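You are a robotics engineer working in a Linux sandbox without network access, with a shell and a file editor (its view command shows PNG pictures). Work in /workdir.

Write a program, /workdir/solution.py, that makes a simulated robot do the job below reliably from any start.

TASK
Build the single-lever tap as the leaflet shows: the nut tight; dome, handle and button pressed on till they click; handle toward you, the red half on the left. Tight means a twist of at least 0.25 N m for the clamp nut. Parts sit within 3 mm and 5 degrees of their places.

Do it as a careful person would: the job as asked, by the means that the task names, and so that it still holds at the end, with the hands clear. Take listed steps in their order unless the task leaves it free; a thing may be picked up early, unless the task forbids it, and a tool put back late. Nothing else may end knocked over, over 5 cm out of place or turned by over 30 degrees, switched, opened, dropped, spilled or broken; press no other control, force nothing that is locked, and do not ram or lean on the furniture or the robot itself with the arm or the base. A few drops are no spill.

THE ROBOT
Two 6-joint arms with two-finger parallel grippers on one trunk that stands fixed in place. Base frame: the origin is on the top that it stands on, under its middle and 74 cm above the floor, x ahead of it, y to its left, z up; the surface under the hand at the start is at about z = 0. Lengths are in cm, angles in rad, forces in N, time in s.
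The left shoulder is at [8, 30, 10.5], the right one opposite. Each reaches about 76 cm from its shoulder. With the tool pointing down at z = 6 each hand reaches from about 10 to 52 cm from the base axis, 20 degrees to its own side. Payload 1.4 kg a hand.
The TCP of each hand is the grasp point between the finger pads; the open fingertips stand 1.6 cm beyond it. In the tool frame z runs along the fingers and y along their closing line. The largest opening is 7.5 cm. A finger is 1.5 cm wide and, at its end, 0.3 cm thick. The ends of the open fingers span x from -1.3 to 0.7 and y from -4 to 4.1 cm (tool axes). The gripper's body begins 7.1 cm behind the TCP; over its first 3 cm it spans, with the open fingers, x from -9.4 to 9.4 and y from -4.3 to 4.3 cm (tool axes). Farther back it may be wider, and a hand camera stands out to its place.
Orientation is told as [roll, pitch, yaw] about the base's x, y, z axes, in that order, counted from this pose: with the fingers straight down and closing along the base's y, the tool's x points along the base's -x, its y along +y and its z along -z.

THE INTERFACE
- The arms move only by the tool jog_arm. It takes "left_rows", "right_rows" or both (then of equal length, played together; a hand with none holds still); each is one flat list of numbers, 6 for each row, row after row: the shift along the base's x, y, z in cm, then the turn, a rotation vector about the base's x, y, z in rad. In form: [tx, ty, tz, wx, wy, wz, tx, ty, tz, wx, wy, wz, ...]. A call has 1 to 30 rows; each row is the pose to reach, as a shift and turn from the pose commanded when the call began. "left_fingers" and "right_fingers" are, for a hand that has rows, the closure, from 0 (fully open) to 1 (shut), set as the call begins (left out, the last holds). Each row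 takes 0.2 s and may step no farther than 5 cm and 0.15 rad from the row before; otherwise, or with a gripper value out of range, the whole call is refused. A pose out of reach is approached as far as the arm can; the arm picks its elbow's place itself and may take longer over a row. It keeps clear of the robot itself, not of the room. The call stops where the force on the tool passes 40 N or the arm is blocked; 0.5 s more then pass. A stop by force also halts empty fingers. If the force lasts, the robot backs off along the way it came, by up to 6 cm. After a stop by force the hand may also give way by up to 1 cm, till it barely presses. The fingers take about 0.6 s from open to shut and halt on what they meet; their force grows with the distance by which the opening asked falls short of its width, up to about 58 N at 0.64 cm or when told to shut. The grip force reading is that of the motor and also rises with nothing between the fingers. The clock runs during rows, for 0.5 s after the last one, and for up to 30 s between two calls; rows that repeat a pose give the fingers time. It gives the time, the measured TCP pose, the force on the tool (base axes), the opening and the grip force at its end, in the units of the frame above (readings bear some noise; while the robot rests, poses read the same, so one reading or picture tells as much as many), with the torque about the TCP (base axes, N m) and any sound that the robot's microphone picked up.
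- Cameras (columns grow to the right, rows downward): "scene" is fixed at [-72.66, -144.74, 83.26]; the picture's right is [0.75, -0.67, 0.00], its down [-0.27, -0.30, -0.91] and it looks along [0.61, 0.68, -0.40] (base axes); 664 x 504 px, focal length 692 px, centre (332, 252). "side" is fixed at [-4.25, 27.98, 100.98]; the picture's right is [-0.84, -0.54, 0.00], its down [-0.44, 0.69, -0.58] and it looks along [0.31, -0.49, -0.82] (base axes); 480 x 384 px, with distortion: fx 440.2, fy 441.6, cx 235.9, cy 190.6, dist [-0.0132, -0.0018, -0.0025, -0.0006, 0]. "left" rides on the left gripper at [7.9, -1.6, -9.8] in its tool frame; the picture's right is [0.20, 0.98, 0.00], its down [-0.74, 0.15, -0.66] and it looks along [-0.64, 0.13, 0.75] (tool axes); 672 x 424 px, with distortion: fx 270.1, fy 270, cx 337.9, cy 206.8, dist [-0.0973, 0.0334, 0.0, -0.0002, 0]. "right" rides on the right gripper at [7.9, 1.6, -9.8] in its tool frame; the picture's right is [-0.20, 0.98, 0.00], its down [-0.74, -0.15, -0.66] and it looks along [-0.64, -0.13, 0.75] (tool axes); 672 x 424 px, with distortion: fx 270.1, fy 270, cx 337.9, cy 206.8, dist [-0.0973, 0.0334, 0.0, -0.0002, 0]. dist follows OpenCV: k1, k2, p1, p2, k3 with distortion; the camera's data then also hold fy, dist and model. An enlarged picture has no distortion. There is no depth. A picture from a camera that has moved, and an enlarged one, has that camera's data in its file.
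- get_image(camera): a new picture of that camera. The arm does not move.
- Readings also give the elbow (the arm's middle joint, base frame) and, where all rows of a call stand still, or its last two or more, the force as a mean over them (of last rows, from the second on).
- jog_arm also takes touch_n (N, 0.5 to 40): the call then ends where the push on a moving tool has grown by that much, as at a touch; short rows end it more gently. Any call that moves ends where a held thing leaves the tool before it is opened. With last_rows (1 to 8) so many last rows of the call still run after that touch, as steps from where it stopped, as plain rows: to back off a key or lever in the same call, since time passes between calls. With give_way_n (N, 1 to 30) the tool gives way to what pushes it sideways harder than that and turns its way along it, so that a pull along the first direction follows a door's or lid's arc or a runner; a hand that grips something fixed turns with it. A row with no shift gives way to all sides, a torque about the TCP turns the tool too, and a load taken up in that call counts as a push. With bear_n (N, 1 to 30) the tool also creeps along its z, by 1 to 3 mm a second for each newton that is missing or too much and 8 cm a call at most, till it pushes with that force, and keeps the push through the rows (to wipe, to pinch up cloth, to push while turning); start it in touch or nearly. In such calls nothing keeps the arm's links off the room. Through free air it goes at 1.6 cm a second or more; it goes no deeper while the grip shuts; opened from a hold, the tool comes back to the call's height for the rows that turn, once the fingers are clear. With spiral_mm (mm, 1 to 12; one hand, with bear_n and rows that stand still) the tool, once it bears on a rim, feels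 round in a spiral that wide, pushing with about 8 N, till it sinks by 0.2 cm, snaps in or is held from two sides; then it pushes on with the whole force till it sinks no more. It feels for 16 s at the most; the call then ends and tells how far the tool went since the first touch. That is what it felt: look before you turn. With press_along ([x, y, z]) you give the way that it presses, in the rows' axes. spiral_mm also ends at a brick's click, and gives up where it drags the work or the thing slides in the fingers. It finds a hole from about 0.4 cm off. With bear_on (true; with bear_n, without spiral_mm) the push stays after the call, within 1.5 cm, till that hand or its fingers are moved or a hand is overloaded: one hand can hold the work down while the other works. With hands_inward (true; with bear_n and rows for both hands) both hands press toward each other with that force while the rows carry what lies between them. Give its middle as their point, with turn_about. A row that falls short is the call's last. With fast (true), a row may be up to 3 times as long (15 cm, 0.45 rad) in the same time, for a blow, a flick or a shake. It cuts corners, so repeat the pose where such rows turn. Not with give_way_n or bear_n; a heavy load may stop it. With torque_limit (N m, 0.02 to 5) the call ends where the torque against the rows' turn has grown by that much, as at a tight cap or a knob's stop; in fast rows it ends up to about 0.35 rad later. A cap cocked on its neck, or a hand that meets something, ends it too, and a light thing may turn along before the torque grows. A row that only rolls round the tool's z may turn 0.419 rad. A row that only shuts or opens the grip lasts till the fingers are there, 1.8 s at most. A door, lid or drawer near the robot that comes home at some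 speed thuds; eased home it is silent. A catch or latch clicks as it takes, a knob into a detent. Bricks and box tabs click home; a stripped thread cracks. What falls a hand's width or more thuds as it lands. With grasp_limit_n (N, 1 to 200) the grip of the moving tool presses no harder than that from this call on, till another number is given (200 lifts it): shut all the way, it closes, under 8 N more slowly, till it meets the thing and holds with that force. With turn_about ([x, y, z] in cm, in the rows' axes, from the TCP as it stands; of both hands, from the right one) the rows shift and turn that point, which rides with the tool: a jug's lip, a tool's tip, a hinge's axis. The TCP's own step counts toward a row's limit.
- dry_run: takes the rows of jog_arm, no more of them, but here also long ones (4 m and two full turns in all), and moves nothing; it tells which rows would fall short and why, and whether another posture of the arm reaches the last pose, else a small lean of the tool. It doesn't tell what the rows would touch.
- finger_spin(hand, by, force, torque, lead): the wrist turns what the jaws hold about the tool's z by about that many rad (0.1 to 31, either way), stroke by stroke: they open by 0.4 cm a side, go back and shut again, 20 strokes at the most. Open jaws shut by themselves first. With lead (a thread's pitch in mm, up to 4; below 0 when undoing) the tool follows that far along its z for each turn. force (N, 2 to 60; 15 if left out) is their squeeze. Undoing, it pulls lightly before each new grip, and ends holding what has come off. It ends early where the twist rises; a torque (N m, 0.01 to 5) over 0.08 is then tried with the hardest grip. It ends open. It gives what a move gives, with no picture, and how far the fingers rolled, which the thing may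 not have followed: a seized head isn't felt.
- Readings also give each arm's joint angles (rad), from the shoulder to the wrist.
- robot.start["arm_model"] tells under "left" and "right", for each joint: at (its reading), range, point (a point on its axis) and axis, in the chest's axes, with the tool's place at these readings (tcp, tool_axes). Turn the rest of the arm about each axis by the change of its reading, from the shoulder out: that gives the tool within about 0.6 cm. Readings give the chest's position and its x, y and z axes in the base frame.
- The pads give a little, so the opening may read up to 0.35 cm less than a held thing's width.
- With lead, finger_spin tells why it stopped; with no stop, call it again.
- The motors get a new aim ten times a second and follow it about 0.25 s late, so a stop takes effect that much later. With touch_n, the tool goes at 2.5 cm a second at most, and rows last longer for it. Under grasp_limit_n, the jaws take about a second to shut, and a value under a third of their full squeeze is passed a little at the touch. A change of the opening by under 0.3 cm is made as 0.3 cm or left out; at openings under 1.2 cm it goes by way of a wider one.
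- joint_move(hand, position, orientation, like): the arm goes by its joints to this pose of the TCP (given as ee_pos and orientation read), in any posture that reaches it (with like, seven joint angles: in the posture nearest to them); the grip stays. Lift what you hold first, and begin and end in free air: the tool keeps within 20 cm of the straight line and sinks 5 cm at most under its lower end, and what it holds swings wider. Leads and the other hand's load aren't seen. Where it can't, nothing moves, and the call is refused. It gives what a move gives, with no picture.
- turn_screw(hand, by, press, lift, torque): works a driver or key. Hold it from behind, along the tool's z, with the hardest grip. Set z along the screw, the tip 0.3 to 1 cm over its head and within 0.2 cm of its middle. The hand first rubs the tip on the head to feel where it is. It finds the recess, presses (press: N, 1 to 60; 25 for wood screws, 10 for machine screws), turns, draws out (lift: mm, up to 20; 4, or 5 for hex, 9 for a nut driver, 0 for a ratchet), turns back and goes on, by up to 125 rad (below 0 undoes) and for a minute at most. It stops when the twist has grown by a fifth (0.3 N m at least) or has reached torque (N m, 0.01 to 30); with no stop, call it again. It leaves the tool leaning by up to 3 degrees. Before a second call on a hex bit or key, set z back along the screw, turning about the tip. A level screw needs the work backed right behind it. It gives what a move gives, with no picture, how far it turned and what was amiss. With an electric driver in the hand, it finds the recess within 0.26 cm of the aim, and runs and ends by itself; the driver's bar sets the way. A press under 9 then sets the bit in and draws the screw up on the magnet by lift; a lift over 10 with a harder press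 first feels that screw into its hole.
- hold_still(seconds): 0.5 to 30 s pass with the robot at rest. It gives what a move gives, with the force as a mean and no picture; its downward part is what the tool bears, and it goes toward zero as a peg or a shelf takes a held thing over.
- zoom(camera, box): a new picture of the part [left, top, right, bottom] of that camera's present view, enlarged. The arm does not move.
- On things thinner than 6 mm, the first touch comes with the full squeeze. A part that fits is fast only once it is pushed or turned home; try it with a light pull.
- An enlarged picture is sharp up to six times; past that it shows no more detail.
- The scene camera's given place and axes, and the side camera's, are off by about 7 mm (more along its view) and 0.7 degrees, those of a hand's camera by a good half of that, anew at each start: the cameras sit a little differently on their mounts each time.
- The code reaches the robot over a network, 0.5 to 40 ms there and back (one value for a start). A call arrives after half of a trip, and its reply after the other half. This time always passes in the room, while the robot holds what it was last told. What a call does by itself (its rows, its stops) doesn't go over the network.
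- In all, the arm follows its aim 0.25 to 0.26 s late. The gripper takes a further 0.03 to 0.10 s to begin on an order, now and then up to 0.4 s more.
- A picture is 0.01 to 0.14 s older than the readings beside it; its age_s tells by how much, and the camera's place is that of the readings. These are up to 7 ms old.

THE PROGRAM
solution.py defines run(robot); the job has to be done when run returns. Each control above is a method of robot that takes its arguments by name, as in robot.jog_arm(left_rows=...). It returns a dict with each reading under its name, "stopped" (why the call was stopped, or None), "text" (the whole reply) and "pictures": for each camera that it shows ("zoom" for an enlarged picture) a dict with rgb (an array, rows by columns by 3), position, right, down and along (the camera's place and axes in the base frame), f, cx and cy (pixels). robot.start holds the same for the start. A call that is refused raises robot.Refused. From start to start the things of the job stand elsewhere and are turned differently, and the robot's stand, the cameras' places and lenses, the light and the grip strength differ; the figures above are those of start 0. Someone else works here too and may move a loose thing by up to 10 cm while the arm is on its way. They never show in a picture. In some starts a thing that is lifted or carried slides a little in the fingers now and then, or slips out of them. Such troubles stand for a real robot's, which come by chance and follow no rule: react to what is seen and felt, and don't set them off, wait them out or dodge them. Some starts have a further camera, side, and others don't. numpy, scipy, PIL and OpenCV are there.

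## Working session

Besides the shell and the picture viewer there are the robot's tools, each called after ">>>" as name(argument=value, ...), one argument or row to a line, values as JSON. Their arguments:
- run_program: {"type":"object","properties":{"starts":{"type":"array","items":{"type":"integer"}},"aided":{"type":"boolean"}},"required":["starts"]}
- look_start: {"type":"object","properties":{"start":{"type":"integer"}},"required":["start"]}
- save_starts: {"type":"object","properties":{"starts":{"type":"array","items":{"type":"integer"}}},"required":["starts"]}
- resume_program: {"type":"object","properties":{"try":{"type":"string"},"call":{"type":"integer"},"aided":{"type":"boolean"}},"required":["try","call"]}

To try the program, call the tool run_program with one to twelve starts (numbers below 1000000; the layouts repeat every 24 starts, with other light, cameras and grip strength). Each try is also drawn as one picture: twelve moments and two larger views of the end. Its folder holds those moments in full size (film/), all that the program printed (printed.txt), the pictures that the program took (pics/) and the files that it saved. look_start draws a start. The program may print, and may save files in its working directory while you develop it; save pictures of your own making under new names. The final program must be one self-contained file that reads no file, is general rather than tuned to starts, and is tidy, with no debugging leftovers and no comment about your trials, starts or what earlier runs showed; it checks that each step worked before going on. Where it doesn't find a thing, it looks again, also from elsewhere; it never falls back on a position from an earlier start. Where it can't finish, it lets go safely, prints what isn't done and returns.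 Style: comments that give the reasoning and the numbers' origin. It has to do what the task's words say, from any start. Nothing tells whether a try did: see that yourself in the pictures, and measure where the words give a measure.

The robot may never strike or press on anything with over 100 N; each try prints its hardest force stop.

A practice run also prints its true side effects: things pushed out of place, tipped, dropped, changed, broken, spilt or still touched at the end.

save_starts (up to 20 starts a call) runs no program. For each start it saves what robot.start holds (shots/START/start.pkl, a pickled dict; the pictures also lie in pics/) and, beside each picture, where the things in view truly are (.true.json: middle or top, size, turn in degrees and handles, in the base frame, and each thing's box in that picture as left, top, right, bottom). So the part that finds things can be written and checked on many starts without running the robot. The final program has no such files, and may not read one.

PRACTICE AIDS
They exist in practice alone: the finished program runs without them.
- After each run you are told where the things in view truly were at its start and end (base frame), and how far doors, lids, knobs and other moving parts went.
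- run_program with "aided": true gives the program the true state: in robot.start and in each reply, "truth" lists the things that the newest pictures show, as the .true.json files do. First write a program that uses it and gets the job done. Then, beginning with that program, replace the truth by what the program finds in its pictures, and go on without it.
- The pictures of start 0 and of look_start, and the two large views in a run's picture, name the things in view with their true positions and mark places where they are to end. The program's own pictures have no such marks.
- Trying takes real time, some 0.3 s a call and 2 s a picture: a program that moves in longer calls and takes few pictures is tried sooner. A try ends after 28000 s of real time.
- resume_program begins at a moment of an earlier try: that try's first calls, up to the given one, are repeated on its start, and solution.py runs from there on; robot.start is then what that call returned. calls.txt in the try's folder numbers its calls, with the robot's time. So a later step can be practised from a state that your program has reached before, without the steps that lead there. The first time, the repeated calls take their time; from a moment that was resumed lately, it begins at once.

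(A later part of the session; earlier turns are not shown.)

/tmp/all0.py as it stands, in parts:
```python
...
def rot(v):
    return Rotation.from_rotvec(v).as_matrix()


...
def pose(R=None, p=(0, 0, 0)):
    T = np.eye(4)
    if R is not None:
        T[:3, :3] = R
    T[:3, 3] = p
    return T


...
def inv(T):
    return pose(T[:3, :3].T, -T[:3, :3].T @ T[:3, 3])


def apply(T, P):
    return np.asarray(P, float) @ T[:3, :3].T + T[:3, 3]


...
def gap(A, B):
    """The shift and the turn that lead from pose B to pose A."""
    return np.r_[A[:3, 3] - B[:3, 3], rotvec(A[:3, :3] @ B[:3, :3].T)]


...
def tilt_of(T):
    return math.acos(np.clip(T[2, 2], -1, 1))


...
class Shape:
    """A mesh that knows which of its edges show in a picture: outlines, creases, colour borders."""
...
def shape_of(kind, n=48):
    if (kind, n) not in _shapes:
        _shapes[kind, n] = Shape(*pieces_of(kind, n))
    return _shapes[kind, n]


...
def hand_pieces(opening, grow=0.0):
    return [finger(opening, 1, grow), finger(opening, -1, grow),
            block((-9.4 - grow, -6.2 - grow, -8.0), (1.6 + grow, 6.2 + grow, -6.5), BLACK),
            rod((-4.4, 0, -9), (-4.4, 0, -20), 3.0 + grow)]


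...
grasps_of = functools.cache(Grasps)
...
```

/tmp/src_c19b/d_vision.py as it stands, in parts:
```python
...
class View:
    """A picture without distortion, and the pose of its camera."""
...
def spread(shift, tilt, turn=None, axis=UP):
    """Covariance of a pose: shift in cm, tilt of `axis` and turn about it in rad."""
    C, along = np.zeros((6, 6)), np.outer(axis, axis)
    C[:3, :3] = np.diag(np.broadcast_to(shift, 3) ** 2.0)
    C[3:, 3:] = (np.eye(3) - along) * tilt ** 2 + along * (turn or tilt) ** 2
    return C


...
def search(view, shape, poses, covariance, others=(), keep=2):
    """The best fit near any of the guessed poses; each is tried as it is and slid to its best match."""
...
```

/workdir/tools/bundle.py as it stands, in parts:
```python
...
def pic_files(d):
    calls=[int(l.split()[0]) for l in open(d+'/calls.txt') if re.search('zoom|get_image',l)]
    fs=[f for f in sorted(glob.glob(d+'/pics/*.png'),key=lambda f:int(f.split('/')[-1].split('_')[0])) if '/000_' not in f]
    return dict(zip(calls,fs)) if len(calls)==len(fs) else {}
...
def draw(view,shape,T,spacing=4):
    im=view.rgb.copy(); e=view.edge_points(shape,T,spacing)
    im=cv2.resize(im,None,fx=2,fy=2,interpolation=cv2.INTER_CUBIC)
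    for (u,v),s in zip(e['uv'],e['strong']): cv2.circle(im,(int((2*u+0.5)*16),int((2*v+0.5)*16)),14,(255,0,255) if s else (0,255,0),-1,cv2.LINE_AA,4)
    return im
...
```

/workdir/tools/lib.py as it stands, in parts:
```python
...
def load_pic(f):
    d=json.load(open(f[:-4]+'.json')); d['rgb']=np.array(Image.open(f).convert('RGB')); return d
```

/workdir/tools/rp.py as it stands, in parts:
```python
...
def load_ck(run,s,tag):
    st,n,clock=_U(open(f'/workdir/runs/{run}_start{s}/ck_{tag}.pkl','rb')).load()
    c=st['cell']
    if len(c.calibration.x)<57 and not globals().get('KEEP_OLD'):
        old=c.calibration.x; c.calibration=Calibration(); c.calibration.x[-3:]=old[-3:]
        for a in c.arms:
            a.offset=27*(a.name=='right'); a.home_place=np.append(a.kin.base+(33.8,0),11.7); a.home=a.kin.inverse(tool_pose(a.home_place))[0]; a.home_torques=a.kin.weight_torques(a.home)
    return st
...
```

```bash
cd /workdir; cp /tmp/final_c19b.py solution.py; f=runs/056_start7026/out.txt; n=$(grep -n "RESULT advance base ring" $f | cut -d: -f1); s=$(grep -n "=====" $f | head -1 | cut -d: -f1); sed -n "${s},${n}p" $f | grep -vE "steady|  see|  play|fit (tap|peg|ribbed)" | cut -c1-200 | head -150; grep -E "TIGHTEN|done tighten|RESULT advance nut|inspected nut" runs/056_start7016/out.txt
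```

```text
[58 72s] ===== advance base ring
[58 72s] SURVEY ['spout']
[60 81s] SCAN left [ 0.   -0.29  1.89  1.49  1.57  0.01] missing ['spout', 'ribbed board', 'glide ring'] o45
[62 84s] SCAN left [ 0.01 -0.44  1.79  1.46  1.57  0.01] missing ['spout', 'ribbed board', 'glide ring'] o46
[64 88s] SCAN left [ 0.29 -0.44  1.79  1.46  1.57  0.  ] missing ['spout', 'ribbed board', 'glide ring'] o47
[66 93s]    offers spout ['0.50/0.58 off 38', '0.50/0.55 off 36']
[67 93s]    fit spout score 0.55 n 188 surprise 3 [ 0.77  2.1  -0.56  0.9  -1.04  0.42] col 0.46 share 0.90 EX q 0.32 range 53 off 36.0 yaw 67 o48
[68 93s]    fit spout score 0.53 n 214 surprise 0 [ 0.39 -0.01 -0.05  1.22 -0.13  1.14] col 0.57 share 0.96 EX q 0.49 range 52 off 35.8 yaw 63 o49
[68 93s] SCAN left [ 0.9  -0.44  1.79  1.46  1.57  0.01] missing ['spout', 'ribbed board', 'glide ring'] o50
[70 98s] SCAN right [ 0.9  -0.29  1.89  1.49  1.57  1.6 ] missing ['spout', 'ribbed board', 'glide ring'] o51
[72 102s]    offers ribbed board ['0.49/0.56 off 2']
[73 102s]    offers spout ['0.57/0.56 off 25', '0.50/0.59 off 25']
[74 102s]    fit spout score 0.78 n 87 surprise 0 [ 0.18 -0.17 -0.01 -2.77 -0.52  1.52] col 0.52 share 0.67 EX q 0.62 range 58 off 25.3 yaw 141 o53
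[75 102s]    fit spout score 0.69 n 155 surprise 1 [-1.3   0.83 -0.18 -0.27  1.25  0.32] col 0.45 share 0.78 EX q 0.27 range 55 off 24.1 yaw 160 o54
[75 102s] SCAN left [ 0.9  -0.29  1.89  1.49  1.57  0.  ] missing ['spout', 'ribbed board', 'glide ring'] o55
[75 102s] plan spout left cost inf final lean 0.30 open 7.3 at [59.76  6.37] target [0.   0.   3.35 0.  ]
[77 113s] view spout left [60.04 17.96  8.27] lean 0.59
[78 113s] SCAN left [ 0.16  0.9   0.74  1.03  1.19 -0.7 ] missing ['spout', 'ribbed board', 'glide ring'] o56
[79 113s]    fit spout score 0.36 n 310 surprise 8 [-1.64 -0.44 -0.5  -0.38  1.92 -1.32] LOCATE o57
[80 113s] SCAN left [ 0.16  0.9   0.74  1.03  1.19 -0.7 ] missing ['spout', 'ribbed board', 'glide ring'] o58
[80 113s] SETBACK the spout isn't where it was
[80 113s] SURVEY ['spout']
[82 122s] SCAN left [ 0.   -0.29  1.89  1.48  1.57 -0.01] missing ['spout', 'ribbed board', 'glide ring'] o59
[84 126s]    offers spout ['0.52/0.55 off 18', '0.50/0.57 off 13']
[85 126s]    fit spout score 0.50 n 196 surprise 1 [ 0.78 -0.31  0.32 -2.07  1.73 -0.5 ] col 0.52 share 0.99 EX q 0.43 range 50 off 19.1 yaw 153 o60
[86 126s]    fit spout score 0.48 n 213 surprise 0 [-0.04 -0.69  0.3   0.07 -0.31  0.79] col 0.43 share 1.00 EX q 0.22 range 56 off 12.6 yaw -21 o61
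[86 126s] SCAN left [ 0.   -0.44  1.79  1.47  1.57 -0.  ] missing ['spout', 'ribbed board', 'glide ring'] o62
[88 130s] SCAN left [ 0.29 -0.44  1.79  1.46  1.56 -0.01] missing ['spout', 'ribbed board', 'glide ring'] o63
[90 135s]    offers spout ['0.59/0.68 off 42', '0.51/0.68 off 44']
[91 135s]    fit spout score 0.49 n 165 surprise 6 [ 0.55  2.94 -0.94  1.49  0.83  1.28] col 0.60 share 0.84 EX q 0.44 range 68 off 38.8 yaw -109 o64
[92 135s]    fit spout score 0.35 n 136 surprise 1 [ 0.48 -0.28  0.08 -3.61  2.23 -2.63] col 0.65 share 0.66 EX q 0.30 range 72 off 42.1 yaw -94 o65
[92 135s] SCAN left [ 0.9  -0.44  1.78  1.46  1.57  0.  ] missing ['spout', 'ribbed board', 'glide ring'] o66
[94 140s]    offers spout ['0.92/0.90 off 1', '0.65/0.66 off 20']
[95 140s]    fit spout score 0.82 n 364 surprise 0 [-0.08 -0.03  0.02  1.11 -2.72 -1.58] col 0.92 share 0.98 EX q 0.89 range 60 off 0.6 yaw 1 o67
[96 140s]    fit spout score 0.67 n 179 surprise 13 [-3.8   0.76 -1.5  -1.94  0.43  1.11] col 0.55 share 0.81 EX q 0.56 range 70 off 16.6 yaw -2 o68
[96 140s]    offers glide ring ['0.65/0.53 off 1']
[97 140s]    fit glide ring score 0.98 n 674 surprise 1 [-0.25 -0.17 -0.09 -0.06  0.15  0.27] col 0.54 share 1.00 EX q 0.65 range 75 off 0.5 yaw 171 o69
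[97 140s] SCAN right [ 0.01 -0.44  1.79  1.46  1.57  0.  ] missing ['ribbed board', 'glide ring'] o70
[97 140s] plan spout left cost 3.6 VIA lean 0.36 open 7.3 at [51.07  9.43] target 
[99 154s] view spout left [38.   10.37 15.05] lean 0.11
[100 154s] SCAN left [ 0.59  0.49  1.08  1.44  1.56 -0.32] missing ['ribbed board', 'glide ring'] o71
[101 154s]    fit spout score 0.70 n 258 surprise 1 [-0.34 -0.45  0.03 -0.09 -0.08 -0.73] LOCATE o72
[101 154s] located spout off 0.52 [50.75  9.04  0.94]
[101 154s] plan base ring right cost 1.5 final lean 0.36 open 7.5 at [ 43.56 -16.14] target [-0.   0.   1.8  0. ]
[103 164s] view base ring right [ 39.21 -16.06  15.09] lean 0.35
[104 164s]    offers ribbed board ['0.56/0.58 off 1']
[105 164s]    offers glide ring ['0.66/0.62 off 0']
[106 164s]    fit glide ring score 0.98 n 897 surprise 2 [ 0.02  0.03 -0.15 -0.07  0.18  3.05] col 0.63 share 1.00 EX q 0.86 range 51 off 0.2 yaw 172 o74
[106 164s] SCAN right [0.43 0.17 1.52 1.12 1.76 0.64] missing ['ribbed board'] o75
[107 164s]    fit base ring score 0.89 n 847 surprise 0 [-0.01 -0.01  0.01 -0.01 -0.04  0.38] LOCATE o76
[107 164s] located base ring off 0.03 [ 43.47 -16.26   0.  ]
[107 164s] plan base ring right cost 1.8 final lean 0.24 open 7.5 at [ 43.47 -16.26] target [ 0.    0.    1.8  -2.62]
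[107 164s] GRIP base ring right cost 1.8 final lean 0.24 open 7.5 at [ 43.47 -16.26] target [ 0.    0.    1.8  -2.62]
[110 173s]    fit base ring score 0.76 n 761 surprise 0 [ 0.07 -0.04 -0.01  0.27  0.08 -0.31] LOCATE o77
[110 173s] located base ring off 0.09 [ 43.54 -16.31  -0.  ]
[113 181s] gripped True 5.63 51.8 [ 0.35  0.47  1.64  0.9   1.32 -1.25] [-0.   -0.02  0.1   0.04 -0.25 -0.02]
[114 182s]   TEXT jog_arm stopped in row 7 (right hand): the held thing left the tool; the commanded pose is now the measured one
[114 182s] SETBACK stopped in row 7 (right hand): the held thing left the tool; the commanded pose is now the measured one
[116 185s] plan spout left cost 3.7 VIA lean 0.36 open 7.3 at [50.74  8.89] target 
[118 198s] view spout left [37.74 10.24 15.21] lean 0.10
[119 198s] SCAN left [ 0.6   0.49  1.08  1.45  1.56 -0.32] missing ['base ring', 'ribbed board'] o78
[120 198s]    fit spout score 0.72 n 256 surprise 0 [-0.1  -0.11  0.02 -0.07 -0.05 -1.87] LOCATE o79
[120 198s] located spout off 0.14 [50.63  8.8   0.94]
[120 198s] plan spout left cost 3.7 VIA lean 0.36 open 7.3 at [50.63  8.8 ] target 
[120 198s] GRIP spout left cost 3.7 VIA lean 0.36 open 7.3 at [50.63  8.8 ] target 
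[123 209s]    fit spout score 0.89 n 286 surprise 1 [ 0.02  0.01  0.06  0.19 -0.11  4.19] LOCATE o80
[123 209s] located spout off 0.41 [50.62  8.79  0.94]
[125 212s]    fit spout score 0.89 n 288 surprise 0 [ 0.01  0.07  0.    0.06 -0.1   3.86] LOCATE o81
[125 212s] located spout off 0.27 [50.62  8.85  0.94]
[131 227s] gripped True 5.46 52.2 [0.61 0.54 1.54 0.55 2.11 0.58] [ 0.03 -0.01 -0.03 -0.21 -0.1  -0.07]
[134 233s]    fit spout score 0.51 n 244 surprise 1 [ 0.05 -0.01 -0.03 -0.73 -0.21  1.84]  o82
[134 233s]    fit spout score 0.55 n 205 surprise 0 [-0.46 -0.06 -0.09 -0.11  1.86 -0.15]  o83
[134 233s]    fit spout score 0.56 n 180 surprise 0 [-0.47 -0.07 -0.08 -0.18  1.94 -0.36]  o84
[134 233s] PUT_DOWN spout
[134 233s] place [42.41  4.36  0.94] tilt 0.35 yaw 2.09 tool lean 0.70
[136 241s]    fit spout score 0.50 n 239 surprise 1 [-0.02  0.1  -0.02  1.51  0.26 -0.1 ]  o85
[136 241s]    fit spout score 0.57 n 311 surprise 0 [-0.06  0.1   0.19 -4.22 -0.55  0.76]  o86
[137 248s]   TEXT jog_arm stops so far: 1, the hardest at 44 N | stopped in row 30 (left hand): the force on the tool passed its limit at 44 N (the readings are from after the stop); the commanded pos
[137 248s] SETBACK stopped in row 30 (left hand): the force on the tool passed its limit at 44 N (the readings are from after the stop); the commanded pose is now the measured one
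[138 250s]   TEXT jog_arm stops so far: 1, the hardest at 44 N
[139 251s]   TEXT jog_arm stops so far: 1, the hardest at 44 N
[139 251s] SURVEY ['spout']
[140 253s]   TEXT jog_arm stops so far: 1, the hardest at 44 N
[141 253s]    offers spout ['0.97/0.78 off 8', '0.72/0.61 off 4']
[142 253s]    fit spout score 0.88 n 278 surprise 2 [ 0.   -0.01  0.13 -0.51 -4.69 -5.35] col 0.77 share 0.85 EX q 0.93 range 56 off 7.5 yaw -78 o87
[143 253s]    fit spout score 0.67 n 275 surprise 7 [  0.9    0.06  -0.42  -5.17  -4.01 -14.51] col 0.73 share 0.83 EX q 0.67 range 58 off 6.4 yaw -54 o88
[143 253s]    offers base ring ['0.91/0.92 off 0']
[144 253s]    fit base ring score 0.95 n 630 surprise 0 [ 0.07  0.01  0.03  0.04 -0.14  0.38] col 0.88 share 1.00 EX q 0.95 range 44 off 0.1 yaw -115 o89
[144 253s] SCAN right [ 0.3  -0.44  1.79  1.45  1.57 -0.  ] missing ['ribbed board'] o90
[144 253s] plan spout left cost 1.4 final lean 0.60 open 7.3 at [48.41  5.83] target [-0.    0.    3.35 -0.  ]
[145 260s]   TEXT jog_arm stops so far: 1, the hardest at 44 N
[145 260s] view spout left [37.29 12.12 15.27] lean 0.33
[146 260s] SCAN left [0.56 0.22 1.45 1.18 1.8  0.66] missing ['ribbed board'] o91
[147 260s]    fit spout score 0.81 n 302 surprise 0 [ 0.19  0.29  0.    0.01 -0.09  0.78] LOCATE o92
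[147 260s] located spout off 0.37 [48.53  6.14  0.94]
[147 260s] plan base ring right cost 1.6 final lean 0.36 open 7.5 at [ 43.51 -16.2 ] target [-0.   0.   1.8  0. ]
[148 266s]   TEXT jog_arm stops so far: 1, the hardest at 44 N
[149 268s]   TEXT jog_arm stops so far: 1, the hardest at 44 N
[149 268s] view base ring right [ 39.6  -14.79  15.06] lean 0.35
[150 268s] SCAN right [0.47 0.25 1.41 1.23 1.85 0.98] missing ['ribbed board'] o93
[151 268s]    fit base ring score 0.88 n 850 surprise 0 [-0.    0.    0.02 -0.09 -0.05 -0.63] LOCATE o94
[151 268s] located base ring off 0.04 [ 43.47 -16.19   0.01]
[151 268s] plan base ring right cost 1.8 final lean 0.24 open 7.5 at [ 43.47 -16.19] target [ 0.    0.    1.8  -2.36]
[151 268s] GRIP base ring right cost 1.8 final lean 0.24 open 7.5 at [ 43.47 -16.19] target [ 0.    0.    1.8  -2.36]
[152 274s]   TEXT jog_arm stops so far: 1, the hardest at 44 N
[153 277s]   TEXT jog_arm stops so far: 1, the hardest at 44 N
[154 277s]    fit base ring score 0.77 n 763 surprise 0 [ 0.05  0.01  0.03  0.2  -0.01 -0.89] LOCATE o95
[154 277s] located base ring off 0.06 [ 43.52 -16.19   0.  ]
[155 280s]   TEXT jog_arm stops so far: 1, the hardest at 44 N
[156 283s]   TEXT jog_arm stops so far: 1, the hardest at 44 N
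[157 286s]   TEXT jog_arm stops so far: 1, the hardest at 44 N
[158 287s]   TEXT jog_arm stops so far: 1, the hardest at 44 N
[158 287s] gripped True 5.68 51.9 [ 0.35  0.45  1.66  0.81  1.35 -0.92] [ 0.01  0.05  0.06  0.41 -0.06 -0.05]
[159 289s]   TEXT jog_arm stops so far: 1, the hardest at 44 N | stopped in row 8 (right hand): the held thing left the tool; the commanded pose is now the measured one
[159 289s] SETBACK stopped in row 8 (right hand): the held thing left the tool; the commanded pose is now the measured one
[160 290s]   TEXT jog_arm stops so far: 1, the hardest at 44 N
[161 292s]   TEXT jog_arm stops so far: 1, the hardest at 44 N
[161 292s] plan spout left cost 1.4 final lean 0.60 open 7.3 at [48.52  6.15] target [-0.    0.    3.35 -0.  ]
[162 295s]   TEXT jog_arm stops so far: 1, the hardest at 44 N
[163 300s]   TEXT jog_arm stops so far: 1, the hardest at 44 N
[163 300s] view spout left [36.87 12.37 15.56] lean 0.33
[164 300s] SCAN left [0.56 0.2  1.46 1.2  1.79 0.66] missing ['base ring', 'ribbed board'] o96
[165 300s]    fit spout score 0.78 n 295 surprise 0 [-0.04 -0.    0.    0.01 -0.06  0.01] LOCATE o97
[165 300s] located spout off 0.04 [48.48  6.13  0.94]
[165 300s] plan spout left cost 1.4 final lean 0.60 open 7.3 at [48.48  6.13] target [-0.    0.    3.35 -0.  ]
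[165 300s] GRIP spout left cost 1.4 final lean 0.60 open 7.3 at [48.48  6.13] target [-0.    0.    3.35 -0.  ]
[166 305s]   TEXT jog_arm stops so far: 1, the hardest at 44 N
[167 307s]   TEXT jog_arm stops so far: 1, the hardest at 44 N
[168 307s]    fit spout score 0.89 n 304 surprise 0 [-0.03 -0.01  0.04 -0.08  0.07 -0.15] LOCATE o98
[168 307s] located spout off 0.02 [48.46  6.14  0.94]
[169 310s]   TEXT jog_arm stops so far: 1, the hardest at 44 N
[170 314s]   TEXT jog_arm stops so far: 1, the hardest at 44 N
[171 316s]   TEXT jog_arm stops so far: 1, the hardest at 44 N
[172 319s]   TEXT jog_arm stops so far: 1, the hardest at 44 N
[173 320s]   TEXT jog_arm stops so far: 1, the hardest at 44 N
[173 320s] gripped True 5.29 52.5 [ 0.5   0.27  2.1  -0.16  1.59  0.19] [ 0.1   0.06 -0.03  0.15 -0.51 -0.15]
[174 321s]   TEXT jog_arm stops so far: 1, the hardest at 44 N
[175 326s]   TEXT jog_arm stops so far: 1, the hardest at 44 N
[176 326s]    fit spout score 0.92 n 292 surprise 0 [-0.06  0.02 -0.01  0.17  0.41 -0.  ]  o99
[176 326s] PUT_DOWN spout
[176 326s] place [50.41  4.36  0.94] tilt 0.35 yaw 2.09 tool lean 0.92
[177 332s]   TEXT jog_arm stops so far: 1, the hardest at 44 N
[178 332s]    fit spout score 0.88 n 290 surprise 0 [-0.05  0.03 -0.01  0.24  0.42  0.02]  o100
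[179 335s]   TEXT jog_arm stops so far: 1, the hardest at 44 N
[180 338s]   TEXT jog_arm stops so far: 1, the hardest at 44 N
[181 341s]   TEXT jog_arm stops so far: 1, the hardest at 44 N
[182 344s]   TEXT jog_arm stops so far: 1, the hardest at 44 N
[183 346s]   TEXT jog_arm stops so far: 1, the hardest at 44 N
[183 346s] LET_GO spout [50.91  4.24  1.04]
[184 347s]   TEXT jog_arm stops so far: 1, the hardest at 44 N
[235 448s] TIGHTEN nut
[358 640s] done tighten True
[362 645s] inspected nut True [ -0.03  -0.02   9.2    0.6   -0.27 -76.24]
[362 645s] RESULT advance nut True whim 0.0 cpu 79
```

```bash
cd /workdir; f=runs/056_start7015/out.txt; n=$(grep -n "arm was blocked" $f | head -1 | cut -d: -f1); sed -n "$((n-14)),$((n+22))p" $f | cut -c1-200
```

```text
[400 713s]    fit tap score 0.79 n 498 surprise 3 [-0.01  0.08  0.02  0.01  0.05  0.02]  o150
[400 713s]   see z 12.21 [ 0.01 -0.12  0.    0.23  0.03] F [0.0, -0.3, -0.3] M [-0.02, 0.01, 0.0] op 5.39
[401 716s]   steady [ 0.   -0.05  0.02  0.03  0.13  0.03]
[402 716s]    fit dome score 0.90 n 149 surprise 0 [ 0.01 -0.01  0.01  0.02  0.28  0.3 ]  o151
[402 716s]    fit tap score 0.80 n 479 surprise 0 [-0.01 -0.03  0.01 -0.05  0.05 -0.01]  o152
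[402 716s]   see z 12.31 [-0.   -0.04  0.06  0.04  0.07] F [0.4, 0.0, -1.0] M [0.0, 0.01, -0.01] op 5.39
[403 720s]   play to 11.80 F 4 turn 0.00: z 11.17 [-0.16 -0.09 -0.61  1.   -0.14] F [2.9, 2.0, 2.5] M [-0.01, -0.04, -0.03] op 5.39
[404 722s]   play to 9.67 F 0 turn 0.00: z 9.89 [ 0.03  0.07 -0.13 -0.19 -0.18] F [1.0, 0.3, 1.0] M [-0.01, 0.04, 0.02] op 5.39
[405 724s]   play to 8.80 F 0 turn 0.00: z 8.96 [-0.    0.04 -0.18 -0.07 -0.18] F [-1.5, -0.2, -0.2] M [-0.01, -0.02, -0.01] op 5.39
[406 726s]   play to 8.80 F 0 turn 0.00: z 8.83 [-0.   -0.02 -0.26  0.1  -0.07] F [-1.2, -0.7, -0.2] M [-0.03, -0.01, 0.01] op 5.39
[406 726s] done slide_on False
[406 726s] PRESS dome
[407 728s]   play to 8.80 F 15 turn 0.00: z 8.38 [-0.31 -0.21 -0.82  0.89 -0.4 ] F [1.0, 0.6, 12.9] M [0.0, -0.02, 0.0] op 5.39
[408 729s]   play to 8.80 F 20 turn 0.00: z 8.06 [-0.41 -0.28 -1.12  1.28 -0.39] F [2.5, -0.9, 15.6] M [0.05, -0.15, -0.03] op 5.39
[409 731s]   TEXT jog_arm heard: snap | stops so far: 1 | stopped in row 5 (right hand): the arm was blocked; the commanded pose is now the measured one
[409 731s] SETBACK stopped in row 5 (right hand): the arm was blocked; the commanded pose is now the measured one
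[410 732s]   TEXT jog_arm stops so far: 1
[410 732s] LET_GO dome [ 37.11 -20.24   8.66]
[411 733s]   TEXT jog_arm stops so far: 1
[412 735s]   TEXT jog_arm stops so far: 1
[413 738s]   TEXT jog_arm stops so far: 1
[413 738s] view dome right [ 32.82 -22.45  16.86] lean 0.31
[414 738s]    fit tap score 0.88 n 568 surprise 2 [ 0.04 -0.01 -0.01  0.08  0.15 -0.08]  o153
[414 738s]    fit dome score 0.91 n 211 surprise 1 [-0.05 -0.02 -0.02  0.09 -0.25 -2.89]  o154
[414 738s] inspected dome True [  0.04  -0.02   8.64   0.36  -0.11 161.32]
[414 738s] RESULT advance dome True whim 0.5 cpu 98
[414 738s] CHECKPOINT p8 call 414
[414 738s] CAL [ 37.11 -20.17   3.93] [-0.18 -0.03 -0.98 -0.92 -1.25 -6.34] [ 0.18 -0.45 -0.17 -6.02  2.09  2.05]
[414 738s] ===== straighten spout
[415 740s]   TEXT jog_arm stops so far: 1
[415 740s] view spout right [ 27.83 -28.56  13.91] lean 0.30
[416 740s]    fit tap score 0.93 n 375 surprise 1 [ 0.09 -0.01  0.03  0.03 -0.15 -0.07]  o155
[416 740s]    fit spout score 0.66 n 124 surprise 2 [ 0.03  0.02 -0.07 -1.03  1.84 -0.72]  o156
[416 740s] inspected spout True [-0.1   0.01  3.29 -0.54 -0.23 -1.11]
[416 740s] RESULT straighten spout True whim 0.0 cpu 99
[416 740s] CHECKPOINT p9 call 416
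[416 740s] CAL [ 37.12 -20.17   3.93] [-0.19 -0.03 -0.98 -0.92 -1.25 -6.34] [ 0.17 -0.46 -0.12 -6.03  2.12  2.04]
```

```bash
cd /workdir; python tools/ov.py 056 3 1 7026:81 7026:82 7026:84 7026:85 7026:86 7026:87 7026:90 7026:99 7026:100; cat src/f_arm.py | sed -n '/^class Arm/,$p'; sed -n '/def search_by_hub/,/^def /p' src/*.py
```

```text
class Arm:
    """One arm. Its methods take and give true poses; the calibration turns them into commands."""

    def __init__(self, cell, name):
        self.cell, self.name, start = cell, name, cell.robot.start
        self.side = 1 if name == "left" else -1
        self.offset = Calibration.SIZE * (name == "right")
        self.kin = Kinematics(start["arm_model"][name], np.array(start["chest position"]))
        # Here the readings give the tool's place rightly, however wrongly they give its turn.
        self.home_place = np.append(self.kin.base + (33.8, 0), 11.7)
        self.home = self.kin.inverse(tool_pose(self.home_place))[0]
        self.home_torques = self.kin.weight_torques(self.home)
        self.lens, self.gains = start["pictures"][name], np.ones(3, np.float32)
        self.held, self.held_width, self.held_score, self.load = None, 0.0, 0.0, 0.0
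        self.in_hand = self.as_gripped = np.eye(4)
        self.take_up_load()
        # The camera's place in tool axes as described; fit_mount corrects it.
        s = self.side
        axes = np.array([[0.203 * s, 0.979, 0], [-0.738, 0.153 * s, -0.657], [-0.643, 0.133 * s, 0.754]])
        self.mount = pose(Rotation.from_matrix(axes.T).as_matrix(), (7.9, -1.63 * s, -9.77))

    # ---- readings
    def reading(self, key):
        return self.cell.readings[f"{self.name}_{key}"]

    def read_pose(self):
        return pose(Rotation.from_euler("xyz", self.reading("orientation")).as_matrix() @ TOOL_DOWN,
                    self.reading("ee_pos"))

    def read_angles(self):
        return self.kin.inverse(self.read_pose())[0]

    @property
    def opening(self):
        return self.reading("opening")

    @property
    def held_pose(self):
        return self.true_pose() @ self.in_hand

    def load_torques(self, q):
        """What the load asks of each joint at the angles (..., 6)."""
        T = self.kin.forward(q[..., None, :] + 1e-5 * np.eye(7, 6))
        energy = self.load / 100 * T[..., 2, :] @ self.in_hand @ (*SPOUT_CENTRE, 1)
        return (energy[..., 6:] - energy[..., :6]) / 1e-5

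    def command(self, q):
        """The pose to be sent for joint angles (..., 6): it winds the joints up to bear the load."""
        limits = self.kin.limits + (0.005, -0.005)
        return self.kin.forward(np.clip(q - self.load_torques(q) / STIFFNESS, *limits.T))

    def errors(self, q=None, x=None):
        """The error of the whole arm in base axes, the joints' offsets at the angles q or else at home,
        and the error left in tool axes."""
        x = (self.cell.calibration.x if x is None else x)[self.offset:self.offset + Calibration.SIZE]
        sags, tilt = np.r_[0, x[6:10], 0], rot([*x[25:], 0])
        offsets = x[:6] + sags * self.home_torques
        whole = pose(tilt, self.home_place + x[22:25] - tilt @ self.kin.forward(self.home + offsets)[:3, 3])
        if q is not None:
            offsets = x[:6] + sags * (self.kin.weight_torques(q) + (self.load and self.load_torques(q)))
        return whole, offsets, nudged(np.eye(4), x[10:16] + x[16:22])

    def true_pose(self, q=None, x=None):
        q = self.read_angles() if q is None else q
        whole, offsets, rest = self.errors(q, x)
        return whole @ self.kin.forward(q + offsets) @ rest

    def chain(self, q):
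        """Kinematics.chain for joint readings (..., 6), true to a few mm."""
        whole, offsets, _ = self.errors()
        T, points = self.kin.chain(q + offsets)
        return whole @ T, apply(whole, points)

    def reach(self, T):
        """The reverse of `chain`: joint readings for poses (..., 4, 4), and their least distance from a limit."""
        whole, offsets, _ = self.errors()
        return self.kin.inverse(inv(whole) @ T, offsets)

    def angles(self, T, force=0.0):
        """The joint command that brings the tool truly to T, and presses straight down there."""
        whole, offsets, rest = self.errors(self.reach(T)[0])
        q = self.kin.inverse(inv(whole) @ T @ inv(rest), offsets)[0]
        if force:
            # The push acts along the axis of the held part, or else through the tool point.
            lever = np.zeros(3) if self.held is None else T[:3, :3] @ self.in_hand[:3, 3] / 100
            J = self.kin.jacobian(q)
            q = q + (J[:3].T @ (-force * UP) / 100 + J[3:].T @ np.cross(lever, -force * UP)) / STIFFNESS
        return q

    # ---- moves
    def run(self, commands, opening=None):
        """Plays joint commands as rows; tells whether it got through them, for a row that is out of
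        reach ends a call. Any stop, by force or for a lost part, is a setback."""
        poses, before = [self.sent], self.read_angles()
        for T in self.command(np.array(commands)):
            last, d = poses[-1], gap(T, poses[-1])
            count = math.ceil(max(norm(d[:3]) / 4.8, norm(d[3:]) / 0.14, 1e-9))
            poses += [nudged(last, d * k / count) for k in range(1, count + 1)]
        poses, through = poses[1:], True
        fingers = {} if opening is None else {f"{self.name}_fingers": float(np.clip(1 - opening / FULL_OPENING, 0, 1))}
        while poses and through:
            now, poses = poses[:30], poses[30:]
            rows = np.concatenate([gap(T, self.sent) for T in now]).tolist()
            reply = self.cell.call("jog_arm", **{f"{self.name}_rows": rows}, **fingers)
            through = not reply["stopped"] and "out of reach" not in reply["text"]
            self.aim, self.sent = commands[-1], now[-1]
        if not through:
            self.take_up_load()
        self.cell.calibration.fade(self, norm(self.read_angles() - before))
        if reply["stopped"]:
            raise Setback(reply["stopped"])
        return through

    def tremble(self, commands, strength, fading):
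        """Plays joint commands with a tremor that fades over the last rows. Its offsets swap their
        sign each row, and are so combined that the tool point hardly moves."""
        signs = np.array(list(itertools.product((1, -1), repeat=6))) * TREMOR
        quiet = signs[np.linalg.norm(signs @ self.kin.jacobian(commands[-1])[:3].T, axis=1).argmin()]
        left = np.arange(len(commands))[::-1]
        self.run(commands + np.outer(strength * np.minimum(left / fading, 1) * (-1) ** left, quiet))

    def line_commands(self, T, speed):
        start = self.true_pose(self.aim)
        d = gap(T, start)
        # 0.2 s a row; a turn counts as the way of a point 15 cm off.
        count = math.ceil(max(norm(d[:3]), 15 * norm(d[3:])) / (0.2 * speed) + 0.5)
        return [self.angles(nudged(start, d * t)) for t in eased(count)]

    def line(self, T, speed=5.0):
        self.tremble(self.line_commands(T, speed), 0.7, 2)

    def steady(self, T, speed=4.0):
        """Goes straight to T and comes to rest there in spite of friction; gives how far it is off."""
        commands = self.line_commands(T, speed)
        self.tremble(commands + commands[-1:] * 9, 1.0, 9)
        return gap(self.true_pose(), T)

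    def take_up_load(self):
        """In free air, what a tremor leaves of the way is sag: from now on the commands make up for it."""
        self.aim = self.read_angles()
        self.sent = self.command(self.aim)

    def settle(self, T, tolerance):
        for attempt in range(3):
            off = self.steady(T)
            if norm(off[:3]) < tolerance and norm(off[3:]) < tolerance / 10:
                return
            if attempt and norm(off[:3]) > 1.0:
                raise Setback("the hand doesn't get to its place")
            self.take_up_load()

    def set_opening(self, opening):
        self.run([self.aim] * 4, opening)

    def set_load(self, load):
        """Takes a weight onto the arm, or leaves it to what the part stands on."""
        if load != self.load:
            self.load = load
            self.run([self.aim] * 2)

    # ---- pictures
    def look(self, at=None, radius=None):
        """A picture of the hand's camera: all of it, or enlarged round a ball at `at`."""
        T = self.true_pose()
        if at is None:
            picture = self.cell.call("get_image", camera=self.name)["pictures"][self.name]
        else:
            box = zoom_box(self.lens, apply(inv(T @ self.mount), at), radius)
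            picture = self.cell.call("zoom", camera=self.name, box=box)["pictures"]["zoom"]
        view = View(picture, T @ self.mount)
        view.gains = self.gains
        other = self.cell.other(self)
        # Of the arm itself only the hand and the foot can get into the picture.
        rods = MAST + arm_rods(other, other.read_angles()) + arm_rods(self, self.read_angles())[:1]
        robot = Shape(*(rod(a, b, r + 1) for a, b, r in rods),
                      *(moved(piece, other.true_pose()) for piece in hand_pieces(other.opening, 1)))
        view.blockers = [(Shape(*hand_pieces(self.opening, 0.12)), inv(self.mount)), (robot, inv(view.T))]
        return view

    def fit_mount(self, picture):
        """Finds the camera's place and its colour cast from the fingers that it sees; gives the fit's score."""
        view = View(picture, self.mount)
        fingers = Shape(*(finger(self.opening, side, count=6) for side in (1, -1)))
        fingers.creased[:] = False
        best = Fit(np.eye(4))
        for depth in (0, -0.4, 0.4, -0.8, 0.8):
            T = best_slide(view, fingers, pose(p=depth * self.mount[:3, 2]), 20).T
            fit = refine([view], fingers, T, spread(0.35, 0.004), (6, 4, 3, 2, 2), prior=np.eye(4))
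            best = max(best, fit, key=lambda f: f.score)
        # The fingers are grey; to a camera without a cast they show 2 % more green than red or blue.
        grey = np.median(view.sample(view.project(fingers.surface_points(0.4)[0])), axis=0)
        self.gains = np.float32((0.98, 1, 0.98)) * grey[1] / grey
        if best.score > 0.6:
            self.mount = inv(best.T) @ self.mount
        return best.score


def eased(count):
    """Shares of a way for `count` rows, with a gentle start and end."""
    pace = np.minimum(np.minimum(np.arange(1, count + 1), np.arange(count, 0, -1)) / 2.5, 1)
    return np.cumsum(pace) / pace.sum()


def zoom_box(lens, C, radius):
    """The part of a camera's picture that holds a ball at C (camera axes); six times is its limit."""
    height, width = lens["rgb"].shape[:2]
    x = C[:2] / max(C[2], 1.0)
    k1, k2 = (0, 0) if lens.get("dist") is None else lens["dist"][:2]
    r2 = min(x @ x, 1.5)
    uv = np.array([lens["cx"], lens["cy"]]) + lens["f"] * x * (1 + k1 * r2 + k2 * r2 * r2)
    half = np.clip(lens["f"] * radius / max(C[2], 1.0), height / 12, height / 2 - 1) * np.array([width / height, 1])
    uv = np.clip(uv, half, (width, height) - half)
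    return np.r_[uv - half, uv + half].tolist()
def search_by_hub(view, kind, T, covariance):
    """A lever or tube may pass so near the lens that it would drag the fit off. So the hub is fitted
    alone, and the rest is then swung about it, in steps that move it by under 1 mm."""
    hub, rest = (Shape(piece) for piece in pieces_of(kind, 48))
    start = search(view, hub, [T], covariance, [(rest, T)]).T
    swung = [start @ flat_pose(0, 0, 0, turn) for turn in np.arange(-12, 13) * 0.01]
    return likeliest([refine([view], shape_of(kind), A, covariance, (6, 4, 2), prior=T) for A in swung])
# ----------------------------------------------------------------- free space
# A solid is (pose, half sizes, whether it is round about its z, radius of a skin round it).
def cuboid(lo, hi, T=np.eye(4)):
```

View /tmp/m.png

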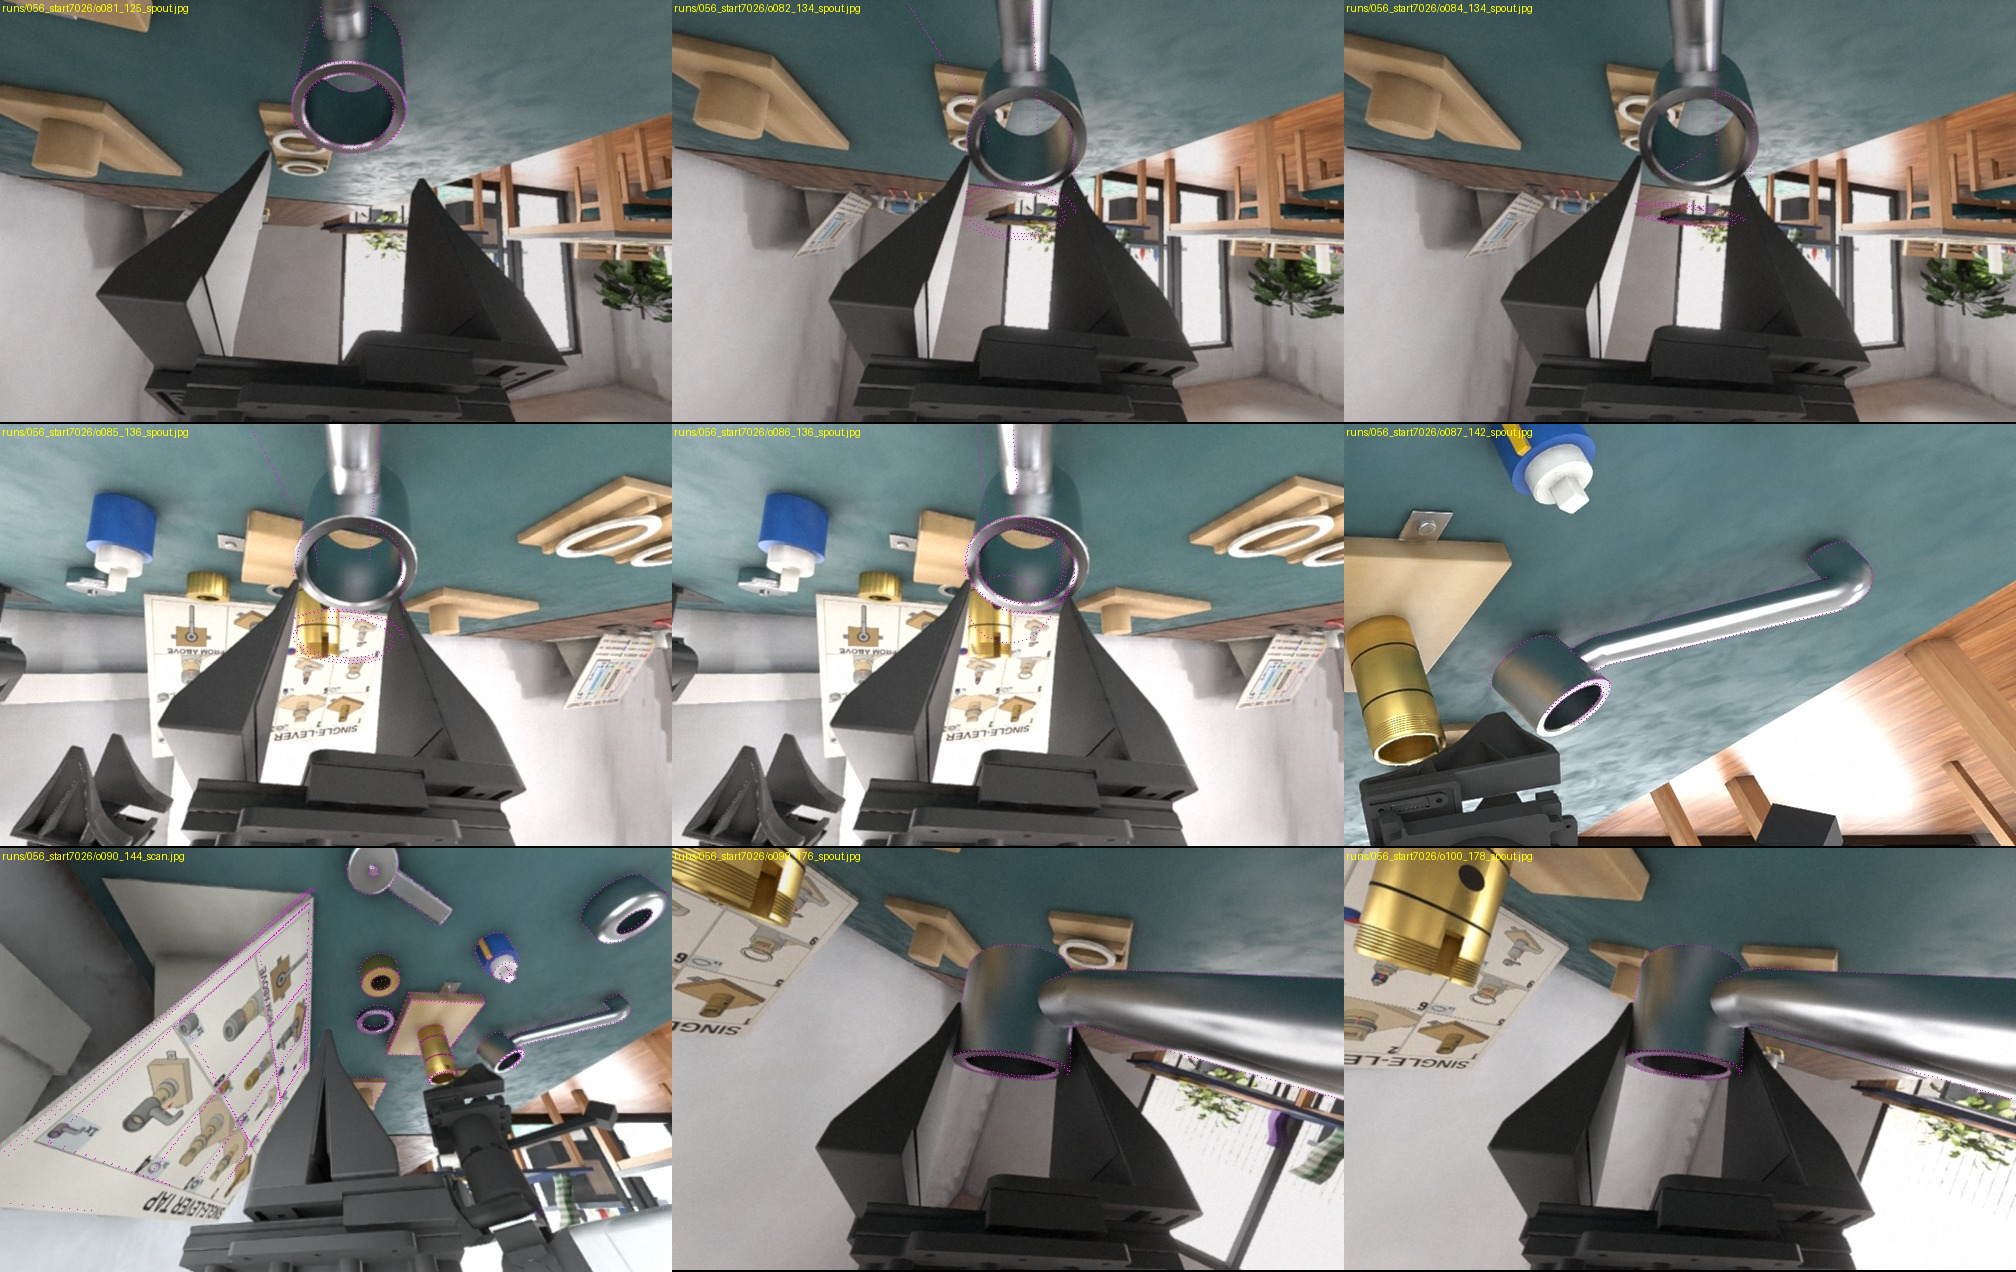

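```bash
cd /workdir; sed -n '/^def edge_responses/,/^def search_by_hub/p' src/d_vision.py; cat > /tmp/ih.py <<'E'
import sys; sys.path.insert(0,'/workdir/tools')
from bundle import *
d='/workdir/runs/056_start7026'; P=pic_files(d); cell=load_ck('056','7026','p1')['cell']; arm=cell.arms[0]
g=grasps_of('spout'); 
I=[i for i in range(len(g.G)) if g.style[i]>=0 and abs(tilt_of(-g.G[i])-0.36)<.01]
for n in (134,136):
    v=View(load_pic(P[n]),arm.mount); v.blockers=[(Shape(*hand_pieces(5.46,0.12)),inv(arm.mount))]
    # the grasp whose tube points to the camera's side
    i=max(I,key=lambda i: inv(g.G[i])[0,0]); res=[]
    for i in sorted(I,key=lambda i:-inv(g.G[i])[0,0])[:3]:
      T=inv(g.G[i])
      for a in np.arange(-12,13)*0.1:
        for dz in (0,1,2):
            A=pose(p=(0,0,1+dz))@pose(rot([0,a,0]))@pose(p=(0,0,-1))@T
            f=search(v,shape_of('spout'),[A],spread((0.5,0.03,0.5),0.08),keep=1); res.append((f.score,f.count,f.support,i,a,dz,f.T,T))
    res.sort(key=lambda r:-r[0])
    for r in res[:6]: print(n,'%.2f n %d sup %.0f'%r[:3],r[3:6],apply(r[6],(0,0,2.7)).round(2),apply(r[7],(0,0,2.7)).round(2),gap(r[6],r[7])[3:].round(2))
    cv2.imwrite('/tmp/ih%d.png'%n,draw(v,shape_of('spout'),res[0][6])[...,::-1])
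im=np.hstack([cv2.imread('/tmp/ih%d.png'%n) for n in (134,136)]); cv2.imwrite('/tmp/m.png',cv2.resize(im,None,fx=.7,fy=.7,interpolation=cv2.INTER_AREA))
E
time python /tmp/ih.py; grep -n "SPOUT_WEIGHT\|SPOUT_CENTRE" src/*.py | head
```

```text
def edge_responses(view):
    """For 8 directions, how clearly an edge runs across that direction near each pixel."""
    if view._responses is None:
        gx, gy = (cv2.Sobel(view.smooth, cv2.CV_32F, *d, scale=1 / 8) for d in ((1, 0), (0, 1)))
        xx, xy, yy = (cv2.GaussianBlur((a * b).sum(2), (0, 0), 0.8) for a, b in ((gx, gx), (gx, gy), (gy, gy)))
        size = np.sqrt(xx + yy)
        ridge = size / (cv2.dilate(size, np.ones((3, 3))) + 1e-3)
        clear = np.clip((size - 1.5) / (size + 6.0), 0, 1) * ridge ** 2
        view._responses = []
        for a in np.arange(8) * math.pi / 8:
            agree = ((xx - yy) * math.cos(2 * a) + 2 * xy * math.sin(2 * a)) / (xx + yy + 1e-3)
            response = cv2.dilate(clear * np.maximum(agree, 0) ** 2, np.ones((3, 3)))
            view._responses.append(cv2.GaussianBlur(response, (0, 0), 0.8))
    return view._responses


def slide(view, shape, T, reach, others=(), points=120):
    """Slides the shape's outline over the picture, `reach` pixels each way; gives the score map."""
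    size = view.f * shape.radius / max(norm(apply(T, shape.middle) - view.eye), shape.radius)
    e = view.edge_points(shape, T, max(size * 14 / points, 1.5), others, clip=False)
    responses, n = edge_responses(view), 2 * reach + 1
    score = np.zeros((n, n), np.float32)
    bins = np.round(np.arctan2(e["normal"][:, 1], e["normal"][:, 0]) / (math.pi / 8)).astype(int) % 8
    weights = np.where(e["strong"], 1.0, 0.4)
    for (u, v), k, w in zip((np.round(e["uv"]).astype(int) - reach).tolist(), bins.tolist(), weights.tolist()):
        patch = responses[k][max(v, 0):max(v + n, 0), max(u, 0):max(u + n, 0)]
        top, left = max(-v, 0), max(-u, 0)
        score[top:top + patch.shape[0], left:left + patch.shape[1]] += w * patch
    return score / max(weights.sum(), 1)


def best_slide(view, shape, T, reach, others=()):
    """The pose, slid across the line of sight, that matches best."""
    score = slide(view, shape, T, reach, others)
    v, u = np.unravel_index(score.argmax(), score.shape)
    middle = apply(T, shape.middle)
    uv = view.project(middle) + (u - reach, v - reach)
    to = view.eye + view.rays(uv) * norm(middle - view.eye)
    return Fit(shifted(T, to - middle), float(score[v, u]))


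def search(view, shape, poses, covariance, others=(), keep=2):
    """The best fit near any of the guessed poses; each is tried as it is and slid to its best match."""
    distance = norm(apply(poses[0], shape.middle) - view.eye)
    doubt = math.sqrt(covariance[:3, :3].diagonal().max()) * view.f / distance
    slid = [(best_slide(view, shape, T, int(np.clip(2.5 * doubt, 6, 110)), others), T) for T in poses]
    slid.sort(key=lambda pair: -pair[0].score)
    starts = [(fit.T, prior) for fit, prior in slid[:keep]] + [(slid[0][1],) * 2] * (doubt < 40)
    fits = [refine([view], shape, T, covariance, (10, 7, 5, 3, 2), others, prior) for T, prior in starts]
    return likeliest(fits)


def likeliest(fits):
    """Of two fits that are nearly as good, the one nearer to its guess wins."""
    return max(fits, key=lambda fit: fit.score - 0.003 * fit.surprise)


def search_by_hub(view, kind, T, covariance):
134 0.61 n 174 sup 40 (66, np.float64(0.8), 1) [0.13 0.02 1.89] [0.1  0.   1.03] [-0.02  0.8  -0.03]
134 0.61 n 281 sup 48 (65, np.float64(0.5), 2) [0.22 0.1  3.33] [0.1  0.   1.03] [0.05 0.55 0.  ]
134 0.58 n 289 sup 52 (66, np.float64(0.4), 2) [0.15 0.11 2.86] [0.1  0.   1.03] [ 0.04  0.41 -0.01]
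134 0.58 n 296 sup 52 (66, np.float64(0.30000000000000004), 0) [0.01 0.23 1.2 ] [0.1  0.   1.03] [ 0.09  0.32 -0.01]
134 0.58 n 312 sup 50 (66, np.float64(0.4), 0) [0.2  0.04 0.84] [0.1  0.   1.03] [ 0.01  0.4  -0.02]
134 0.57 n 245 sup 41 (64, np.float64(0.2), 0) [ 0.56 -0.04  1.2 ] [ 0.1  -0.    1.03] [-0.01  0.16  0.  ]
136 0.67 n 192 sup 44 (65, np.float64(0.5), 1) [0.11 0.19 2.38] [0.1  0.   1.03] [ 0.03  0.51 -0.08]
136 0.67 n 191 sup 44 (65, np.float64(0.5), 2) [-0.04  0.18  2.66] [0.1  0.   1.03] [ 0.04  0.49 -0.06]
136 0.63 n 192 sup 47 (65, np.float64(0.9), 2) [0.03 0.   3.05] [0.1  0.   1.03] [0.   0.88 0.  ]
136 0.59 n 189 sup 33 (64, np.float64(0.5), 1) [0.07 0.04 2.45] [ 0.1  -0.    1.03] [ 0.01  0.51 -0.01]
136 0.58 n 158 sup 30 (64, np.float64(0.4), 2) [-0.07 -0.06  3.19] [ 0.1  -0.    1.03] [0.   0.38 0.05]
136 0.58 n 195 sup 41 (65, np.float64(1.0), 2) [ 0.11 -0.02  2.85] [0.1  0.   1.03] [-0.02  0.88 -0.  ]
src/f_arm.py:12:SPOUT_WEIGHT, SPOUT_CENTRE = 4.0, (5.4, 0, 4.2)
src/f_arm.py:113:        energy = self.load / 100 * T[..., 2, :] @ self.in_hand @ (*SPOUT_CENTRE, 1)
src/k_handle.py:246:    arm.set_load(SPOUT_WEIGHT * spout)
real	0m17.095s
user	0m17.116s
sys	0m0.112s
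```

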